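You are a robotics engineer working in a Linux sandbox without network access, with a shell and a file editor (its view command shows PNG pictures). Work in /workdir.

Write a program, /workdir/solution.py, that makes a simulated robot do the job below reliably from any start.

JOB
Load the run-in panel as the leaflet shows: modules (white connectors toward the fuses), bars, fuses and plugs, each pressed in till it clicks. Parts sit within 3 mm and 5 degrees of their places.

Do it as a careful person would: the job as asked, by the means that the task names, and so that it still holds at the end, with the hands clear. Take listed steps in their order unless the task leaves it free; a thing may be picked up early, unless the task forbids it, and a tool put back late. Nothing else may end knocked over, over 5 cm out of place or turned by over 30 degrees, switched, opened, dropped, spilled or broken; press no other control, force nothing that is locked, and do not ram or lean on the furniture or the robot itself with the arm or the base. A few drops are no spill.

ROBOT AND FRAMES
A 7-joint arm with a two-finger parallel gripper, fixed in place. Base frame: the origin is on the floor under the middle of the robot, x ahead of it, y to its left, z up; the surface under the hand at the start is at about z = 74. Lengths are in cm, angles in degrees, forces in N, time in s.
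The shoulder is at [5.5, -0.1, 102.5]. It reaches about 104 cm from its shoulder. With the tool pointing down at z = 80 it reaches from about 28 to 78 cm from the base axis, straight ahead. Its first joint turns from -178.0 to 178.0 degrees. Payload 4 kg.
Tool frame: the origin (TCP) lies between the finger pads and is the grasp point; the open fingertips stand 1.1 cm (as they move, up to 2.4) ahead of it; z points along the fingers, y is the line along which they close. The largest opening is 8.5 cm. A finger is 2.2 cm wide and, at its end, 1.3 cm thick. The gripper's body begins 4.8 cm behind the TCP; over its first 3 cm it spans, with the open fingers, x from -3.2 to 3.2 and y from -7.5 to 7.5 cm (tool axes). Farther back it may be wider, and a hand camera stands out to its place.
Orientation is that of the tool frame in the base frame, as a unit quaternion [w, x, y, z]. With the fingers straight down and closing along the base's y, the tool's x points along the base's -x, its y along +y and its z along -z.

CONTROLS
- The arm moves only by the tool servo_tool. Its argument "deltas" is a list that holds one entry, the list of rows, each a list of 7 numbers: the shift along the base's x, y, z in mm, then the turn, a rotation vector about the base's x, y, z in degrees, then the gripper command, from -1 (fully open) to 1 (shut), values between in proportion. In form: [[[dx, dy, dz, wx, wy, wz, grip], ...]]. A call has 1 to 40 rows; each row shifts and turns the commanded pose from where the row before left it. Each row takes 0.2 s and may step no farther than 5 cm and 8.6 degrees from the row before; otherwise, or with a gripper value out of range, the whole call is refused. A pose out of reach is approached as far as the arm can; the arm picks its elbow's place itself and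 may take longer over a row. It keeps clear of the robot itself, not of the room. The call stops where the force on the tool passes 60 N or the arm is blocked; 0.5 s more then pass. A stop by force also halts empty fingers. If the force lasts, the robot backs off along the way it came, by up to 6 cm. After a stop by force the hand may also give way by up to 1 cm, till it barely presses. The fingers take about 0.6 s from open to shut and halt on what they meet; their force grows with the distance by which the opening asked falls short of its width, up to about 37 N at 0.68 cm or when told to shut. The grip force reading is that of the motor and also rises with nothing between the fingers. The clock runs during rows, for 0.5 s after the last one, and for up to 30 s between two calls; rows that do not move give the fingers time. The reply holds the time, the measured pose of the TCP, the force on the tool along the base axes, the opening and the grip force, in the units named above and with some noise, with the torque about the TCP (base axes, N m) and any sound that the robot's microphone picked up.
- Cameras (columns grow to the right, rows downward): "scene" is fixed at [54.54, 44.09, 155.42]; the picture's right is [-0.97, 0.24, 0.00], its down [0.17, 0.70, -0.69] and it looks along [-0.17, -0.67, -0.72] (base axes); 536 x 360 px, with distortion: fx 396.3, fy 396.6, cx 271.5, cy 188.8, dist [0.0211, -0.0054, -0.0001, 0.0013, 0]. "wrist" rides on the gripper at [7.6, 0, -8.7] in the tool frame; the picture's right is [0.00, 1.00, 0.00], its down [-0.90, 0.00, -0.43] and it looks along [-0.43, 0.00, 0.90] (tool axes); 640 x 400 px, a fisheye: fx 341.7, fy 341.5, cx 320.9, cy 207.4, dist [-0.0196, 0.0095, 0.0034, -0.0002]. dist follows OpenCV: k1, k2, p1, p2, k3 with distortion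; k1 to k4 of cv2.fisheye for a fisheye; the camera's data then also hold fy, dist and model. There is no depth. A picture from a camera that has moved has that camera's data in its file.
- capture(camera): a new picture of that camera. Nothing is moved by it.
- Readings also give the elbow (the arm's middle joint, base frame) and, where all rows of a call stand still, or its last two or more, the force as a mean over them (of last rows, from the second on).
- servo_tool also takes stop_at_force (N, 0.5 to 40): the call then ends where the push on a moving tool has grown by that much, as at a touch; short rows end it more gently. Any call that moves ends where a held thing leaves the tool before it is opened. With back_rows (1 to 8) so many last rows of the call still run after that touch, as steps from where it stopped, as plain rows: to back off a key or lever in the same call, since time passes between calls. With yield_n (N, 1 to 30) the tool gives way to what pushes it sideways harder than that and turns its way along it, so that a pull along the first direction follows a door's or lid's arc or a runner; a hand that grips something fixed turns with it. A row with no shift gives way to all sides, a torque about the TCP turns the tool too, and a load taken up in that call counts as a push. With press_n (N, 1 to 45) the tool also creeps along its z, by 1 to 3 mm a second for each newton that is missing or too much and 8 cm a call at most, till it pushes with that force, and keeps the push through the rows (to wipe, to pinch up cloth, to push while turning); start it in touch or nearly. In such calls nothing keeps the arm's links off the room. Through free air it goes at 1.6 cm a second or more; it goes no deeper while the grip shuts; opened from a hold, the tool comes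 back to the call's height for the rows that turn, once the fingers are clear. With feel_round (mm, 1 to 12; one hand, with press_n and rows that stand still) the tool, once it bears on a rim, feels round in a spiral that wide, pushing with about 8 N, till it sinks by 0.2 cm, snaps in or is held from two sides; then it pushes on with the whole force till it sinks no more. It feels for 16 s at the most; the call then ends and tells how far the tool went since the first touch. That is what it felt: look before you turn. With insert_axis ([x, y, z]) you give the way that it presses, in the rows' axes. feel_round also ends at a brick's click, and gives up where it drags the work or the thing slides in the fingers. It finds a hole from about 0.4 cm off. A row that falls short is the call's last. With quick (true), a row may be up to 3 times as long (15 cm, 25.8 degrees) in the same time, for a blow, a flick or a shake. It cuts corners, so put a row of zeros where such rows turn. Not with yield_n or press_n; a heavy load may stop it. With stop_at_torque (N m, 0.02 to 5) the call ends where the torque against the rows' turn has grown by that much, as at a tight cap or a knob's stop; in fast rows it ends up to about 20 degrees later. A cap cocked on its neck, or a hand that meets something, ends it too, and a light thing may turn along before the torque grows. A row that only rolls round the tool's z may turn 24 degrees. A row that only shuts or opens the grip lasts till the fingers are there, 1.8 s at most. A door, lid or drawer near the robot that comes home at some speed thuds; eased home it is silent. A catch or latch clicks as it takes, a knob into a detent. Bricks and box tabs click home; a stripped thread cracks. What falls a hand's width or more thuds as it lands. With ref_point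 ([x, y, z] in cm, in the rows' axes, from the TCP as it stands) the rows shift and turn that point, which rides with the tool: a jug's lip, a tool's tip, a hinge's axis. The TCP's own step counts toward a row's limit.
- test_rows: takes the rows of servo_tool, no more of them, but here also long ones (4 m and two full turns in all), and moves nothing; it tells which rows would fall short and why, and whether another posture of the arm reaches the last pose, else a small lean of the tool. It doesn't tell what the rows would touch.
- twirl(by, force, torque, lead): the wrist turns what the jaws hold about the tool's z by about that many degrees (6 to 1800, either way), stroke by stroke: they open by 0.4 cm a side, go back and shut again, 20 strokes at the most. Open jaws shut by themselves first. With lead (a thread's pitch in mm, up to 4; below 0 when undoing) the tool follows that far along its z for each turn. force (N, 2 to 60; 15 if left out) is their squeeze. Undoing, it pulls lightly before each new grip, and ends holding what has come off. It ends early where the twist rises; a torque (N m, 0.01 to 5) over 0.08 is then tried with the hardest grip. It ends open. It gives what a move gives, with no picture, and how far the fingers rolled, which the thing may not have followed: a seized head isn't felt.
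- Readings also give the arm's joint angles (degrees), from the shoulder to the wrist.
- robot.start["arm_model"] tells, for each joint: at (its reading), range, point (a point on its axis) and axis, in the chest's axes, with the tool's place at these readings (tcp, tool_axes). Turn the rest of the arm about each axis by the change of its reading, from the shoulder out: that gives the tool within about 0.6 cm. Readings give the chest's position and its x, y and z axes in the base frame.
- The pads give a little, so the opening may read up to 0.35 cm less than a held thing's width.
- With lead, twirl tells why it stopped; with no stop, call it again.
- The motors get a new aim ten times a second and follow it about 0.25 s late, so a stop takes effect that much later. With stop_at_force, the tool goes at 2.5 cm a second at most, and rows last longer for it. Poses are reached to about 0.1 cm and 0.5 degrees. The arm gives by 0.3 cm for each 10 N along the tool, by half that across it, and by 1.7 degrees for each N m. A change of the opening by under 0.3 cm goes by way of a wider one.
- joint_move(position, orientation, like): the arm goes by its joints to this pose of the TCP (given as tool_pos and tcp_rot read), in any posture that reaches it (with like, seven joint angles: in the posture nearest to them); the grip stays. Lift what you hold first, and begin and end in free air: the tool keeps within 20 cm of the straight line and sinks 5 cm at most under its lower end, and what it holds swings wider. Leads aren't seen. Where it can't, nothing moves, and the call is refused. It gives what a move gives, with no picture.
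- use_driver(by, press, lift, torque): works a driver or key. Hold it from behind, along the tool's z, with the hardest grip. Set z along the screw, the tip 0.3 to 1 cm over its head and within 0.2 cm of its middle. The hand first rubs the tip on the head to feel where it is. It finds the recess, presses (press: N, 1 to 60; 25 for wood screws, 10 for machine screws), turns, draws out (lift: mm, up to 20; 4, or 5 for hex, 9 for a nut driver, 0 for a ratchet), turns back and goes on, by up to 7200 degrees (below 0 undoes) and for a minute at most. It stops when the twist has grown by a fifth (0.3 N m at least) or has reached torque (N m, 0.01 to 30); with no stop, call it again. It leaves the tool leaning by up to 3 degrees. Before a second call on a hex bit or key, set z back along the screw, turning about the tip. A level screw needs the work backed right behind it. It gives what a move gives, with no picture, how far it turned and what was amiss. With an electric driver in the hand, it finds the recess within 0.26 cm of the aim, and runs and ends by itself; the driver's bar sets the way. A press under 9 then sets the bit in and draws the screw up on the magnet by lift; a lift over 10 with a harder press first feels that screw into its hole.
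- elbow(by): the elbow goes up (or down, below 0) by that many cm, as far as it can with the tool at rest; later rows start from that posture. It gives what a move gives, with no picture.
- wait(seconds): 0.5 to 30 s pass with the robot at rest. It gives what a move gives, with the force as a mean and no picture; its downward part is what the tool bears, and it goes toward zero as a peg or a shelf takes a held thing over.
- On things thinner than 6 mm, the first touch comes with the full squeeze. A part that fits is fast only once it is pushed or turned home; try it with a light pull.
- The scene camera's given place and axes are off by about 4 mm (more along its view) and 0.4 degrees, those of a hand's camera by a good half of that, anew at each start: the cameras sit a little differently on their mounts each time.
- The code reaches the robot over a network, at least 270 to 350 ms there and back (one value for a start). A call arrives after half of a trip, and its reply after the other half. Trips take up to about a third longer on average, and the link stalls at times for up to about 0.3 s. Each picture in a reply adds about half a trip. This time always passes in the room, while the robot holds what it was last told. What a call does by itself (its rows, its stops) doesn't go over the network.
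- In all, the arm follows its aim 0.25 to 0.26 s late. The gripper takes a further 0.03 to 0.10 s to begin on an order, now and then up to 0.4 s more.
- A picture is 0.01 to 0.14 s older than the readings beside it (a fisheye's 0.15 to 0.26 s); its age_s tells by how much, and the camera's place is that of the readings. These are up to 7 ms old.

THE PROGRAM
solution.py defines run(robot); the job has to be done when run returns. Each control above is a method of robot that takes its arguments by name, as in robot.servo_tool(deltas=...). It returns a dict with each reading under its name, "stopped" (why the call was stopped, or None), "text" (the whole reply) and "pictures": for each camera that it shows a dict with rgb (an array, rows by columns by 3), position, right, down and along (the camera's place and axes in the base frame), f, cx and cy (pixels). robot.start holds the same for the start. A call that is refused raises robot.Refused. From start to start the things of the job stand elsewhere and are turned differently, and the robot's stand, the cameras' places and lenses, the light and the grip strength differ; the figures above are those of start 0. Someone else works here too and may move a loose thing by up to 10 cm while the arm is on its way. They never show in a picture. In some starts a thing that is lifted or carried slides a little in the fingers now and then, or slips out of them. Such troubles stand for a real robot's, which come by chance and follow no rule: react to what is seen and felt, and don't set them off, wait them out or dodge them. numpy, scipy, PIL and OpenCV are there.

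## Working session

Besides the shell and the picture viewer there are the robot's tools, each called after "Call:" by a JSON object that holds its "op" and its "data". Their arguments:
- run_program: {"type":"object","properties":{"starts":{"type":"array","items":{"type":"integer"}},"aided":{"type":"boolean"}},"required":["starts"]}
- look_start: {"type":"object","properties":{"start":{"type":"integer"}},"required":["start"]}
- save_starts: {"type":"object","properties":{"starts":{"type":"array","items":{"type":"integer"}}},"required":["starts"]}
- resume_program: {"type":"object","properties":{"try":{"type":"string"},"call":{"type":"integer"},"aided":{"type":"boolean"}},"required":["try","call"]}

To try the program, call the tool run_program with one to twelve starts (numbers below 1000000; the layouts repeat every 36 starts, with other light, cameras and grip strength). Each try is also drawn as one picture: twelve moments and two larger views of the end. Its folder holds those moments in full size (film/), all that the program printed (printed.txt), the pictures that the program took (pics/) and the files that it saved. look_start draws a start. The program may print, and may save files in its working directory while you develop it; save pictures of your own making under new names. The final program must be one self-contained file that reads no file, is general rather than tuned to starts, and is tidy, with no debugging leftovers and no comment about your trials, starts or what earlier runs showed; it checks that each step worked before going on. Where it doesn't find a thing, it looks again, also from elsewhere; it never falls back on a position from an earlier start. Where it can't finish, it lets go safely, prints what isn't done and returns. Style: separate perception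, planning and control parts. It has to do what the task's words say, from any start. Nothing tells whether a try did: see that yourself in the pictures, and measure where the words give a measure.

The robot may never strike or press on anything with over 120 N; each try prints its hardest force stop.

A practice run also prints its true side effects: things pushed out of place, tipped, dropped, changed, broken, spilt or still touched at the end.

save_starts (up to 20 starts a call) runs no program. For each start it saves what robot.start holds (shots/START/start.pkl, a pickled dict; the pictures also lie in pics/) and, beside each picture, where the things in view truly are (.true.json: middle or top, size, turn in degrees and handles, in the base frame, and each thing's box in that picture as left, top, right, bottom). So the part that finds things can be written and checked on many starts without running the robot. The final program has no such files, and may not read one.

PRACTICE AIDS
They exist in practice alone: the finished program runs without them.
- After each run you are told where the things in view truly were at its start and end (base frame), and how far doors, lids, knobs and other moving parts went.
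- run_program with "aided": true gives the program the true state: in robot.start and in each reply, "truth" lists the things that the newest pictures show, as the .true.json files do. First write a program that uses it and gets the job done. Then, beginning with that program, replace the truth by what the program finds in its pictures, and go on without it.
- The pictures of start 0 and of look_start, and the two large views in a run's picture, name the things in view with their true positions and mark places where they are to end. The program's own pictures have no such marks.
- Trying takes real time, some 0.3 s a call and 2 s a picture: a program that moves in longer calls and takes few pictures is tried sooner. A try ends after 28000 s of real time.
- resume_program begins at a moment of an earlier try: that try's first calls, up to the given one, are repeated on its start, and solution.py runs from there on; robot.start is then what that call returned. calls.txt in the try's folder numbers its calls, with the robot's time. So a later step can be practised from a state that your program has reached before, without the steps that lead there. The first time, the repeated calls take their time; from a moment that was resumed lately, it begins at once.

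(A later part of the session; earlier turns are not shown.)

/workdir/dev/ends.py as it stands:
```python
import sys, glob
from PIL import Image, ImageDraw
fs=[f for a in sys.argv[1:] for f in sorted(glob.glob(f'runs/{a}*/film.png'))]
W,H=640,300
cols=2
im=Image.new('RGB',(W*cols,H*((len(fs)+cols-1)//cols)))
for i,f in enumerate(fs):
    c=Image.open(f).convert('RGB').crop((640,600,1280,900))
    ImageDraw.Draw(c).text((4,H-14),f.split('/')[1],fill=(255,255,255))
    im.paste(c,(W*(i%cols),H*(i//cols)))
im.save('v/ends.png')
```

Call:
{"op": "run_program", "data": {"starts": [148,149,150,152,153,155,171,175,179]}}

```text
start 148: the program ran to its end; ended at 1405 s after 584 calls; force stops 0; side effects: none; picture: runs/019_start148/film.png
truly, at the start (base frame, cm): plug-in module middle [80.0, -8.0, 74.8], turned 6.0 degrees; plug-in module middle [67.0, -37.2, 74.8], turned 118.0 degrees; plug-in module middle [83.4, -33.7, 74.8], turned 31.0 degrees; plug-in module middle [56.0, -1.5, 74.8], turned -147.0 degrees; plug-in module middle [40.8, -13.1, 74.8], turned 130.0 degrees; plug-in module middle [34.1, -19.4, 74.8], turned -72.0 degrees; plug-in module middle [55.2, -25.2, 75.0], turned 145.0 degrees; plug-in module middle [69.2, 6.0, 74.8], turned 9.0 degrees; plug-in module middle [48.6, -4.3, 74.8], turned -136.0 degrees; hold-down bar middle [4.5, -55.2, 74.7], turned 49.0 degrees; hold-down bar middle [13.5, -58.7, 76.2], turned -137.0 degrees; hold-down bar middle [16.3, -74.0, 76.4], turned -9.0 degrees; fuse middle [37.3, -59.8, 74.3], turned -16.0 degrees; fuse middle [3.1, -51.9, 74.3], turned 72.0 degrees; fuse middle [26.4, -68.6, 74.5], turned 135.0 degrees; supply link middle [33.8, -68.0, 75.5], turned 153.0 degrees
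truly, at the end (base frame, cm): plug-in module middle [51.3, -34.4, 76.5], turned -135.0 degrees; plug-in module middle [37.9, -38.5, 76.5], turned -135.0 degrees; plug-in module middle [42.3, -34.1, 76.5], turned -135.0 degrees; plug-in module middle [46.9, -38.8, 76.5], turned -135.0 degrees; plug-in module middle [42.0, -25.0, 76.5], turned -135.0 degrees; plug-in module middle [33.2, -33.8, 76.5], turned -135.0 degrees; plug-in module middle [37.6, -29.4, 76.5], turned -135.0 degrees; plug-in module middle [46.7, -29.7, 76.5], turned -135.0 degrees; plug-in module middle [42.6, -43.1, 76.5], turned -135.0 degrees; hold-down bar middle [37.6, -29.4, 78.4], turned 45.0 degrees; hold-down bar middle [46.9, -38.8, 78.4], turned 45.0 degrees; hold-down bar middle [42.3, -34.1, 78.4], turned 45.0 degrees; fuse middle [36.9, -48.7, 76.5], turned 45.0 degrees; fuse middle [32.3, -44.1, 76.5], turned 45.0 degrees; fuse middle [27.7, -39.4, 76.4], turned 45.0 degrees; supply link middle [32.1, -49.5, 77.0], turned -135.0 degrees
green module: it slipped out of the fingers; trying again
white plug: it slipped out of the fingers; trying again
The panel is loaded.

start 149: the program ran to its end; ended at 1158 s after 494 calls; force stops 0; side effects: none; picture: runs/019_start149/film.png
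truly, at the start (base frame, cm): plug-in module middle [52.5, 23.3, 74.8], turned -59.0 degrees; plug-in module middle [46.2, 39.2, 75.2], turned -14.0 degrees; plug-in module middle [23.9, 20.7, 74.8], turned 79.0 degrees; plug-in module middle [32.5, 37.3, 74.8], turned 72.0 degrees; plug-in module middle [38.4, 35.4, 75.5], turned 104.0 degrees; plug-in module middle [56.5, 41.8, 74.8], turned -160.0 degrees; plug-in module middle [31.3, 63.2, 74.8], turned 20.0 degrees; plug-in module middle [23.8, 34.4, 74.8], turned 70.0 degrees; plug-in module middle [24.1, 57.0, 74.8], turned 31.0 degrees; hold-down bar middle [25.9, -22.7, 75.0], turned 94.0 degrees; hold-down bar middle [37.0, -17.5, 76.2], turned -90.0 degrees; hold-down bar middle [45.3, -23.5, 75.0], turned 95.0 degrees; fuse middle [62.7, -24.5, 74.3], turned -64.0 degrees; fuse middle [39.8, -26.8, 74.3], turned -156.0 degrees; fuse middle [21.9, 2.6, 74.3], turned -136.0 degrees; supply link middle [54.3, -0.7, 75.5], turned -84.0 degrees
truly, at the end (base frame, cm): plug-in module middle [39.0, 14.6, 76.5], turned -91.0 degrees; plug-in module middle [39.0, 20.8, 76.5], turned -90.0 degrees; plug-in module middle [45.6, 27.0, 76.5], turned -90.0 degrees; plug-in module middle [32.4, 27.0, 76.5], turned -90.0 degrees; plug-in module middle [45.6, 20.8, 76.5], turned -90.0 degrees; plug-in module middle [32.4, 14.6, 76.5], turned -90.0 degrees; plug-in module middle [32.4, 20.8, 76.5], turned -90.0 degrees; plug-in module middle [39.0, 27.0, 76.5], turned -90.0 degrees; plug-in module middle [45.6, 14.6, 76.5], turned -90.0 degrees; hold-down bar middle [32.4, 20.8, 78.4], turned 90.0 degrees; hold-down bar middle [45.6, 20.8, 78.4], turned -90.0 degrees; hold-down bar middle [39.0, 20.8, 78.4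], turned -90.0 degrees; fuse middle [45.6, 6.7, 76.5], turned 90.0 degrees; fuse middle [39.0, 6.7, 76.5], turned 90.0 degrees; fuse middle [32.4, 6.7, 76.4], turned 90.0 degrees; supply link middle [42.5, 2.8, 77.0], turned 90.0 degrees
The panel is loaded.

start 150: the program ran to its end; ended at 1361 s after 575 calls; force stops 0; side effects: none; picture: runs/019_start150/film.png
truly, at the start (base frame, cm): plug-in module middle [49.7, -34.3, 74.8], turned -128.0 degrees; plug-in module middle [48.5, 4.0, 74.8], turned 93.0 degrees; plug-in module middle [45.7, -16.0, 75.2], turned -23.0 degrees; plug-in module middle [40.5, -3.6, 74.8], turned -137.0 degrees; plug-in module middle [41.0, -37.9, 75.5], turned -15.0 degrees; plug-in module middle [54.7, -28.1, 74.8], turned 106.0 degrees; plug-in module middle [67.3, -18.6, 74.8], turned -76.0 degrees; plug-in module middle [29.2, -15.2, 75.2], turned 52.0 degrees; plug-in module middle [74.3, 0.5, 74.8], turned -139.0 degrees; hold-down bar middle [1.4, -57.9, 76.1], turned 37.0 degrees; hold-down bar middle [-6.2, -49.5, 75.0], turned -152.0 degrees; hold-down bar middle [9.8, -29.1, 75.0], turned -130.0 degrees; fuse middle [20.4, -47.1, 74.3], turned 31.0 degrees; fuse middle [19.2, -67.3, 74.3], turned 94.0 degrees; fuse middle [33.5, -48.5, 74.3], turned 11.0 degrees; supply link middle [27.4, -69.4, 75.5], turned -119.0 degrees
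truly, at the end (base frame, cm): plug-in module middle [30.8, -31.4, 76.5], turned -135.0 degrees; plug-in module middle [44.3, -27.3, 76.5], turned -135.0 degrees; plug-in module middle [35.2, -27.0, 76.5], turned -135.0 degrees; plug-in module middle [39.9, -31.7, 76.5], turned -135.0 degrees; plug-in module middle [26.2, -26.7, 76.5], turned -135.0 degrees; plug-in module middle [34.9, -18.0, 76.5], turned -135.0 degrees; plug-in module middle [35.5, -36.1, 76.5], turned -135.0 degrees; plug-in module middle [30.5, -22.4, 76.5], turned -135.0 degrees; plug-in module middle [39.6, -22.6, 76.5], turned -135.0 degrees; hold-down bar middle [39.9, -31.7, 78.4], turned -135.0 degrees; hold-down bar middle [35.2, -27.0, 78.4], turned 45.0 degrees; hold-down bar middle [30.5, -22.4, 78.4], turned -135.0 degrees; fuse middle [29.9, -41.7, 76.5], turned 45.0 degrees; fuse middle [25.3, -37.0, 76.5], turned 45.0 degrees; fuse middle [20.6, -32.3, 76.5], turned 45.0 degrees; supply link middle [24.9, -42.3, 77.0], turned 45.0 degrees
pink fuse: the fingers didn't close on it as they should; trying again
orange fuse: the fingers met something on their way down; trying again
The panel is loaded.

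start 152: the program ran to its end; ended at 1258 s after 528 calls; force stops 0; side effects: none; picture: runs/019_start152/film.png
truly, at the start (base frame, cm): plug-in module middle [83.6, 3.5, 74.8], turned 59.0 degrees; plug-in module middle [58.9, -17.2, 75.7], turned -11.0 degrees; plug-in module middle [70.8, 2.8, 75.7], turned 138.0 degrees; plug-in module middle [82.5, -23.3, 74.8], turned -151.0 degrees; plug-in module middle [76.7, 8.9, 74.8], turned -168.0 degrees; plug-in module middle [60.7, 4.5, 74.8], turned 137.0 degrees; plug-in module middle [53.9, -1.7, 74.8], turned -178.0 degrees; plug-in module middle [64.7, -31.6, 74.8], turned -86.0 degrees; plug-in module middle [42.7, -15.7, 75.3], turned 79.0 degrees; hold-down bar middle [15.8, -50.5, 76.2], turned -135.0 degrees; hold-down bar middle [25.8, -55.7, 75.9], turned 54.0 degrees; hold-down bar middle [26.6, -74.8, 75.0], turned 50.0 degrees; fuse middle [23.3, -50.2, 74.7], turned 112.0 degrees; fuse middle [47.5, -47.4, 74.3], turned 130.0 degrees; fuse middle [51.2, -53.9, 74.3], turned -168.0 degrees; supply link middle [8.2, -49.2, 75.5], turned 84.0 degrees
truly, at the end (base frame, cm): plug-in module middle [45.0, -31.4, 76.5], turned -135.0 degrees; plug-in module middle [49.4, -27.0, 76.5], turned -135.0 degrees; plug-in module middle [58.4, -27.3, 76.5], turned -135.0 degrees; plug-in module middle [40.3, -26.7, 76.5], turned -135.0 degrees; plug-in module middle [49.1, -18.0, 76.5], turned -135.0 degrees; plug-in module middle [54.0, -31.7, 76.5], turned -135.0 degrees; plug-in module middle [53.7, -22.6, 76.5], turned -135.0 degrees; plug-in module middle [49.6, -36.1, 76.5], turned -135.0 degrees; plug-in module middle [44.7, -22.4, 76.5], turned -135.0 degrees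; hold-down bar middle [54.0, -31.7, 78.4], turned -135.0 degrees; hold-down bar middle [49.4, -27.0, 78.4], turned -135.0 degrees; hold-down bar middle [44.7, -22.4, 78.4], turned 45.0 degrees; fuse middle [44.1, -41.7, 76.5], turned 45.0 degrees; fuse middle [39.4, -37.0, 76.5], turned -135.0 degrees; fuse middle [34.7, -32.3, 76.5], turned 45.0 degrees; supply link middle [39.1, -42.4, 77.0], turned 45.0 degrees
green module: it doesn't go in; trying again
The panel is loaded.

start 153: the program ran to its end; ended at 1113 s after 502 calls; force stops 0; side effects: none; picture: runs/019_start153/film.png
truly, at the start (base frame, cm): plug-in module middle [22.9, 42.7, 74.8], turned 105.0 degrees; plug-in module middle [57.1, 27.0, 74.8], turned -29.0 degrees; plug-in module middle [31.8, 30.6, 74.8], turned -1.0 degrees; plug-in module middle [37.8, 55.1, 75.2], turned -11.0 degrees; plug-in module middle [23.1, 30.2, 74.8], turned 38.0 degrees; plug-in module middle [62.2, 36.7, 74.8], turned 151.0 degrees; plug-in module middle [61.8, 46.6, 74.8], turned 154.0 degrees; plug-in module middle [30.8, 39.9, 75.0], turned -103.0 degrees; plug-in module middle [44.8, 51.0, 75.7], turned 171.0 degrees; hold-down bar middle [40.9, -43.3, 75.0], turned -108.0 degrees; hold-down bar middle [37.3, -26.8, 76.2], turned -100.0 degrees; hold-down bar middle [56.4, -18.0, 75.0], turned 91.0 degrees; fuse middle [47.7, -14.3, 74.7], turned 4.0 degrees; fuse middle [57.3, 20.5, 74.3], turned 88.0 degrees; fuse middle [59.4, -33.3, 74.3], turned 114.0 degrees; supply link middle [24.6, -12.4, 75.5], turned -102.0 degrees
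truly, at the end (base frame, cm): plug-in module middle [45.6, 22.0, 76.5], turned -90.0 degrees; plug-in module middle [39.0, 15.8, 76.5], turned -90.0 degrees; plug-in module middle [39.0, 9.6, 76.5], turned -90.0 degrees; plug-in module middle [32.4, 9.6, 76.5], turned -90.0 degrees; plug-in module middle [32.4, 22.0, 76.5], turned -90.0 degrees; plug-in module middle [45.6, 15.8, 76.5], turned -90.0 degrees; plug-in module middle [39.0, 22.0, 76.5], turned -90.0 degrees; plug-in module middle [32.4, 15.8, 76.5], turned -90.0 degrees; plug-in module middle [45.6, 9.6, 76.5], turned -90.0 degrees; hold-down bar middle [32.4, 15.8, 78.4], turned 90.0 degrees; hold-down bar middle [39.0, 15.8, 78.4], turned -90.0 degrees; hold-down bar middle [45.6, 15.8, 78.4], turned -90.0 degrees; fuse middle [45.6, 1.7, 76.5], turned 90.0 degrees; fuse middle [39.0, 1.7, 76.5], turned 90.0 degrees; fuse middle [32.4, 1.7, 76.5], turned 90.0 degrees; supply link middle [42.6, -2.3, 77.1], turned -90.0 degrees
The panel is loaded.

start 155: the program ran to its end; ended at 1058 s after 479 calls; force stops 0; side effects: none; picture: runs/019_start155/film.png
truly, at the start (base frame, cm): plug-in module middle [68.7, -14.1, 74.8], turned -34.0 degrees; plug-in module middle [42.3, -5.5, 74.8], turned 118.0 degrees; plug-in module middle [55.9, -14.9, 75.2], turned -65.0 degrees; plug-in module middle [74.7, 4.9, 74.8], turned -69.0 degrees; plug-in module middle [78.4, -6.1, 74.8], turned 8.0 degrees; plug-in module middle [45.6, 1.1, 74.8], turned -90.0 degrees; plug-in module middle [56.5, 11.9, 74.8], turned -115.0 degrees; plug-in module middle [64.4, -19.8, 74.8], turned 83.0 degrees; plug-in module middle [49.9, -12.6, 75.1], turned 49.0 degrees; hold-down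 bar middle [5.7, -40.6, 75.0], turned -135.0 degrees; hold-down bar middle [6.2, -47.7, 76.2], turned 44.0 degrees; hold-down bar middle [10.2, -71.3, 75.0], turned 147.0 degrees; fuse middle [33.3, -53.3, 74.3], turned -51.0 degrees; fuse middle [13.0, -27.7, 74.3], turned -133.0 degrees; fuse middle [40.2, -43.0, 74.3], turned -90.0 degrees; supply link middle [25.3, -59.3, 75.5], turned 121.0 degrees
truly, at the end (base frame, cm): plug-in module middle [47.8, -23.8, 76.5], turned -135.0 degrees; plug-in module middle [34.4, -27.9, 76.5], turned -134.0 degrees; plug-in module middle [38.7, -23.5, 76.5], turned -135.0 degrees; plug-in module middle [29.7, -23.2, 76.5], turned -135.0 degrees; plug-in module middle [43.4, -28.1, 76.5], turned -135.0 degrees; plug-in module middle [38.5, -14.4, 76.5], turned -135.0 degrees; plug-in module middle [39.0, -32.5, 76.5], turned -135.0 degrees; plug-in module middle [34.1, -18.8, 76.5], turned -135.0 degrees; plug-in module middle [43.1, -19.1, 76.5], turned -135.0 degrees; hold-down bar middle [38.7, -23.5, 78.4], turned 45.0 degrees; hold-down bar middle [43.4, -28.1, 78.4], turned -135.0 degrees; hold-down bar middle [34.1, -18.8, 78.4], turned 45.0 degrees; fuse middle [33.5, -38.1, 76.5], turned 45.0 degrees; fuse middle [28.8, -33.5, 76.5], turned 45.0 degrees; fuse middle [24.1, -28.8, 76.5], turned 45.0 degrees; supply link middle [28.5, -38.7, 77.1], turned -135.0 degrees
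The panel is loaded.

start 171: the program ran to its end; ended at 1990 s after 855 calls; force stops 0; side effects: none; picture: runs/019_start171/film.png
truly, at the start (base frame, cm): plug-in module middle [58.6, -4.9, 74.8], turned 18.0 degrees; plug-in module middle [53.0, 39.5, 74.8], turned 49.0 degrees; plug-in module middle [27.8, 27.2, 74.8], turned -75.0 degrees; plug-in module middle [31.8, 45.1, 74.8], turned -61.0 degrees; plug-in module middle [22.8, 14.7, 74.8], turned -104.0 degrees; plug-in module middle [51.7, -7.0, 75.3], turned 44.0 degrees; plug-in module middle [61.9, 36.1, 74.8], turned -120.0 degrees; plug-in module middle [59.4, 19.9, 74.8], turned 25.0 degrees; plug-in module middle [57.3, 6.7, 74.8], turned 16.0 degrees; hold-down bar middle [28.9, -40.0, 76.2], turned -91.0 degrees; hold-down bar middle [26.4, -14.8, 74.7], turned 90.0 degrees; hold-down bar middle [61.8, -30.9, 75.4], turned 165.0 degrees; fuse middle [38.9, -28.4, 74.3], turned 26.0 degrees; fuse middle [46.5, -33.7, 74.3], turned -75.0 degrees; fuse middle [42.8, -24.0, 74.3], turned -180.0 degrees; supply link middle [53.6, -45.2, 75.5], turned -164.0 degrees
truly, at the end (base frame, cm): plug-in module middle [45.6, 7.0, 76.5], turned -90.0 degrees; plug-in module middle [39.0, -5.4, 76.5], turned -90.0 degrees; plug-in module middle [39.0, 0.8, 76.5], turned -90.0 degrees; plug-in module middle [45.6, 0.8, 76.5], turned -90.0 degrees; plug-in module middle [32.4, -5.4, 76.5], turned -90.0 degrees; plug-in module middle [32.4, 7.0, 76.5], turned -90.0 degrees; plug-in module middle [32.4, 0.8, 76.5], turned -90.0 degrees; plug-in module middle [45.6, -5.4, 76.5], turned -90.0 degrees; plug-in module middle [39.0, 7.0, 76.5], turned -90.0 degrees; hold-down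 bar middle [45.6, 0.8, 78.4], turned 90.0 degrees; hold-down bar middle [32.4, 0.8, 78.4], turned 90.0 degrees; hold-down bar middle [39.0, 0.8, 78.4], turned -90.0 degrees; fuse middle [45.6, -13.3, 76.5], turned 90.0 degrees; fuse middle [39.0, -13.3, 76.5], turned 90.0 degrees; fuse middle [32.4, -13.3, 76.5], turned -90.0 degrees; supply link middle [42.7, -17.3, 77.0], turned 90.0 degrees
green module: it slipped out of the fingers; trying again
bar: the fingers didn't close on it as they should; trying again
bar: it slipped out of the fingers; trying again
pink fuse: it slipped out of the fingers; trying again
white plug: the fingers didn't close on it as they should; trying again
The panel is loaded.

start 175: the program ran to its end; ended at 1032 s after 469 calls; force stops 0; side effects: none; picture: runs/019_start175/film.png
truly, at the start (base frame, cm): plug-in module middle [53.9, 6.9, 74.8], turned -92.0 degrees; plug-in module middle [75.3, -14.4, 74.8], turned 68.0 degrees; plug-in module middle [57.4, -31.4, 74.8], turned 78.0 degrees; plug-in module middle [81.6, 4.7, 75.0], turned 7.0 degrees; plug-in module middle [55.7, -1.7, 75.3], turned -178.0 degrees; plug-in module middle [71.2, -21.8, 74.8], turned -83.0 degrees; plug-in module middle [39.5, -12.1, 74.8], turned -132.0 degrees; plug-in module middle [78.0, -4.7, 75.2], turned 163.0 degrees; plug-in module middle [62.3, 14.9, 74.8], turned 24.0 degrees; hold-down bar middle [18.1, -29.1, 75.0], turned -120.0 degrees; hold-down bar middle [26.0, -51.8, 76.2], turned -116.0 degrees; hold-down bar middle [30.1, -67.9, 75.5], turned 60.0 degrees; fuse middle [22.5, -35.3, 74.3], turned -173.0 degrees; fuse middle [34.5, -38.7, 74.3], turned 76.0 degrees; fuse middle [14.4, -42.1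, 74.3], turned -163.0 degrees; supply link middle [52.4, -38.7, 75.5], turned -69.0 degrees
truly, at the end (base frame, cm): plug-in module middle [58.4, -20.2, 76.5], turned -135.0 degrees; plug-in module middle [49.4, -20.0, 76.5], turned -135.0 degrees; plug-in module middle [45.0, -24.3, 76.5], turned -135.0 degrees; plug-in module middle [40.3, -19.7, 76.5], turned -135.0 degrees; plug-in module middle [49.1, -10.9, 76.5], turned -135.0 degrees; plug-in module middle [54.0, -24.6, 76.5], turned -135.0 degrees; plug-in module middle [44.7, -15.3, 76.5], turned -135.0 degrees; plug-in module middle [49.6, -29.0, 76.5], turned -136.0 degrees; plug-in module middle [53.7, -15.6, 76.5], turned -135.0 degrees; hold-down bar middle [49.4, -20.0, 78.4], turned -135.0 degrees; hold-down bar middle [54.0, -24.6, 78.4], turned 45.0 degrees; hold-down bar middle [44.7, -15.3, 78.4], turned 45.0 degrees; fuse middle [44.1, -34.6, 76.5], turned 45.0 degrees; fuse middle [39.4, -30.0, 76.5], turned 45.0 degrees; fuse middle [34.7, -25.3, 76.5], turned 45.0 degrees; supply link middle [39.1, -35.3, 77.0], turned -135.0 degrees
The panel is loaded.

start 179: the program ran to its end; ended at 1453 s after 621 calls; force stops 0; side effects: none; picture: runs/019_start179/film.png
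truly, at the start (base frame, cm): plug-in module middle [32.7, 34.7, 75.6], turned -127.0 degrees; plug-in module middle [23.8, 27.1, 74.8], turned 168.0 degrees; plug-in module middle [62.0, 34.3, 74.8], turned -30.0 degrees; plug-in module middle [56.3, 21.2, 74.8], turned 40.0 degrees; plug-in module middle [29.6, 49.7, 74.8], turned -2.0 degrees; plug-in module middle [49.8, 28.1, 75.4], turned 4.0 degrees; plug-in module middle [44.5, 20.7, 75.3], turned 132.0 degrees; plug-in module middle [52.4, 8.0, 75.1], turned -124.0 degrees; plug-in module middle [26.9, 19.8, 75.2], turned 64.0 degrees; hold-down bar middle [35.1, -38.4, 76.2], turned -83.0 degrees; hold-down bar middle [58.0, -37.8, 75.0], turned -82.0 degrees; hold-down bar middle [44.2, -22.7, 75.8], turned 80.0 degrees; fuse middle [57.1, -15.7, 74.3], turned -160.0 degrees; fuse middle [22.9, -13.4, 74.3], turned -138.0 degrees; fuse middle [23.5, -5.1, 74.3], turned 138.0 degrees; supply link middle [49.4, -18.4, 75.6], turned -1.0 degrees
truly, at the end (base frame, cm): plug-in module middle [45.6, 12.0, 76.5], turned -90.0 degrees; plug-in module middle [39.0, -0.4, 76.5], turned -90.0 degrees; plug-in module middle [39.0, 5.8, 76.5], turned -90.0 degrees; plug-in module middle [45.6, 5.8, 76.5], turned -90.0 degrees; plug-in module middle [32.4, 12.0, 76.5], turned -90.0 degrees; plug-in module middle [32.4, -0.4, 76.5], turned -90.0 degrees; plug-in module middle [32.4, 5.8, 76.5], turned -90.0 degrees; plug-in module middle [39.0, 12.0, 76.5], turned -90.0 degrees; plug-in module middle [45.6, -0.4, 76.5], turned -90.0 degrees; hold-down bar middle [32.4, 5.8, 78.4], turned 90.0 degrees; hold-down bar middle [45.6, 5.8, 78.4], turned 90.0 degrees; hold-down bar middle [39.0, 5.8, 78.4], turned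 90.0 degrees; fuse middle [45.6, -8.3, 76.5], turned 90.0 degrees; fuse middle [39.0, -8.3, 76.5], turned 90.0 degrees; fuse middle [32.4, -8.3, 76.5], turned 90.0 degrees; supply link middle [42.7, -12.3, 77.0], turned -90.0 degrees
pink fuse: it slipped out of the fingers; trying again
pink fuse: it slipped out of the fingers; trying again
purple fuse: it slipped out of the fingers; trying again
white plug: there is no way to take it; trying again
The panel is loaded.
```

```bash
cd /workdir; ls runs/019_start179 runs/019_start179/film; ls runs/019_start179/pics | tail -4
```

```text
runs/019_start179:
calls.txt
film
film.png
pics
printed.txt
solution.py

runs/019_start179/film:
00_0s.png
01_40s.png
02_78s.png
03_178s.png
04_250s.png
05_348s.png
06_487s.png
07_673s.png
08_879s.png
09_1092s.png
10_1286s.png
11_1453s.png
670_wrist.json
670_wrist.png
678_wrist.json
678_wrist.png
```

```bash
cd /workdir && python3 dev/ends.py 019_ && python3 - <<'E'
import glob
from PIL import Image, ImageDraw
ds=sorted(glob.glob('runs/019_*'))
im=Image.new('RGB',(3*533,3*333))
for i,d in enumerate(ds):
    f=sorted(glob.glob(d+'/pics/*_wrist.png'),key=lambda s:int(s.split('/')[-1].split('_')[0]))[-1]
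    c=Image.open(f).convert('RGB').resize((533,333),Image.LANCZOS)
    ImageDraw.Draw(c).text((4,4),f,fill=(255,255,0))
    im.paste(c,(533*(i%3),333*(i//3)))
im.save('v/last.png')
E
```

```text
(no output)
```

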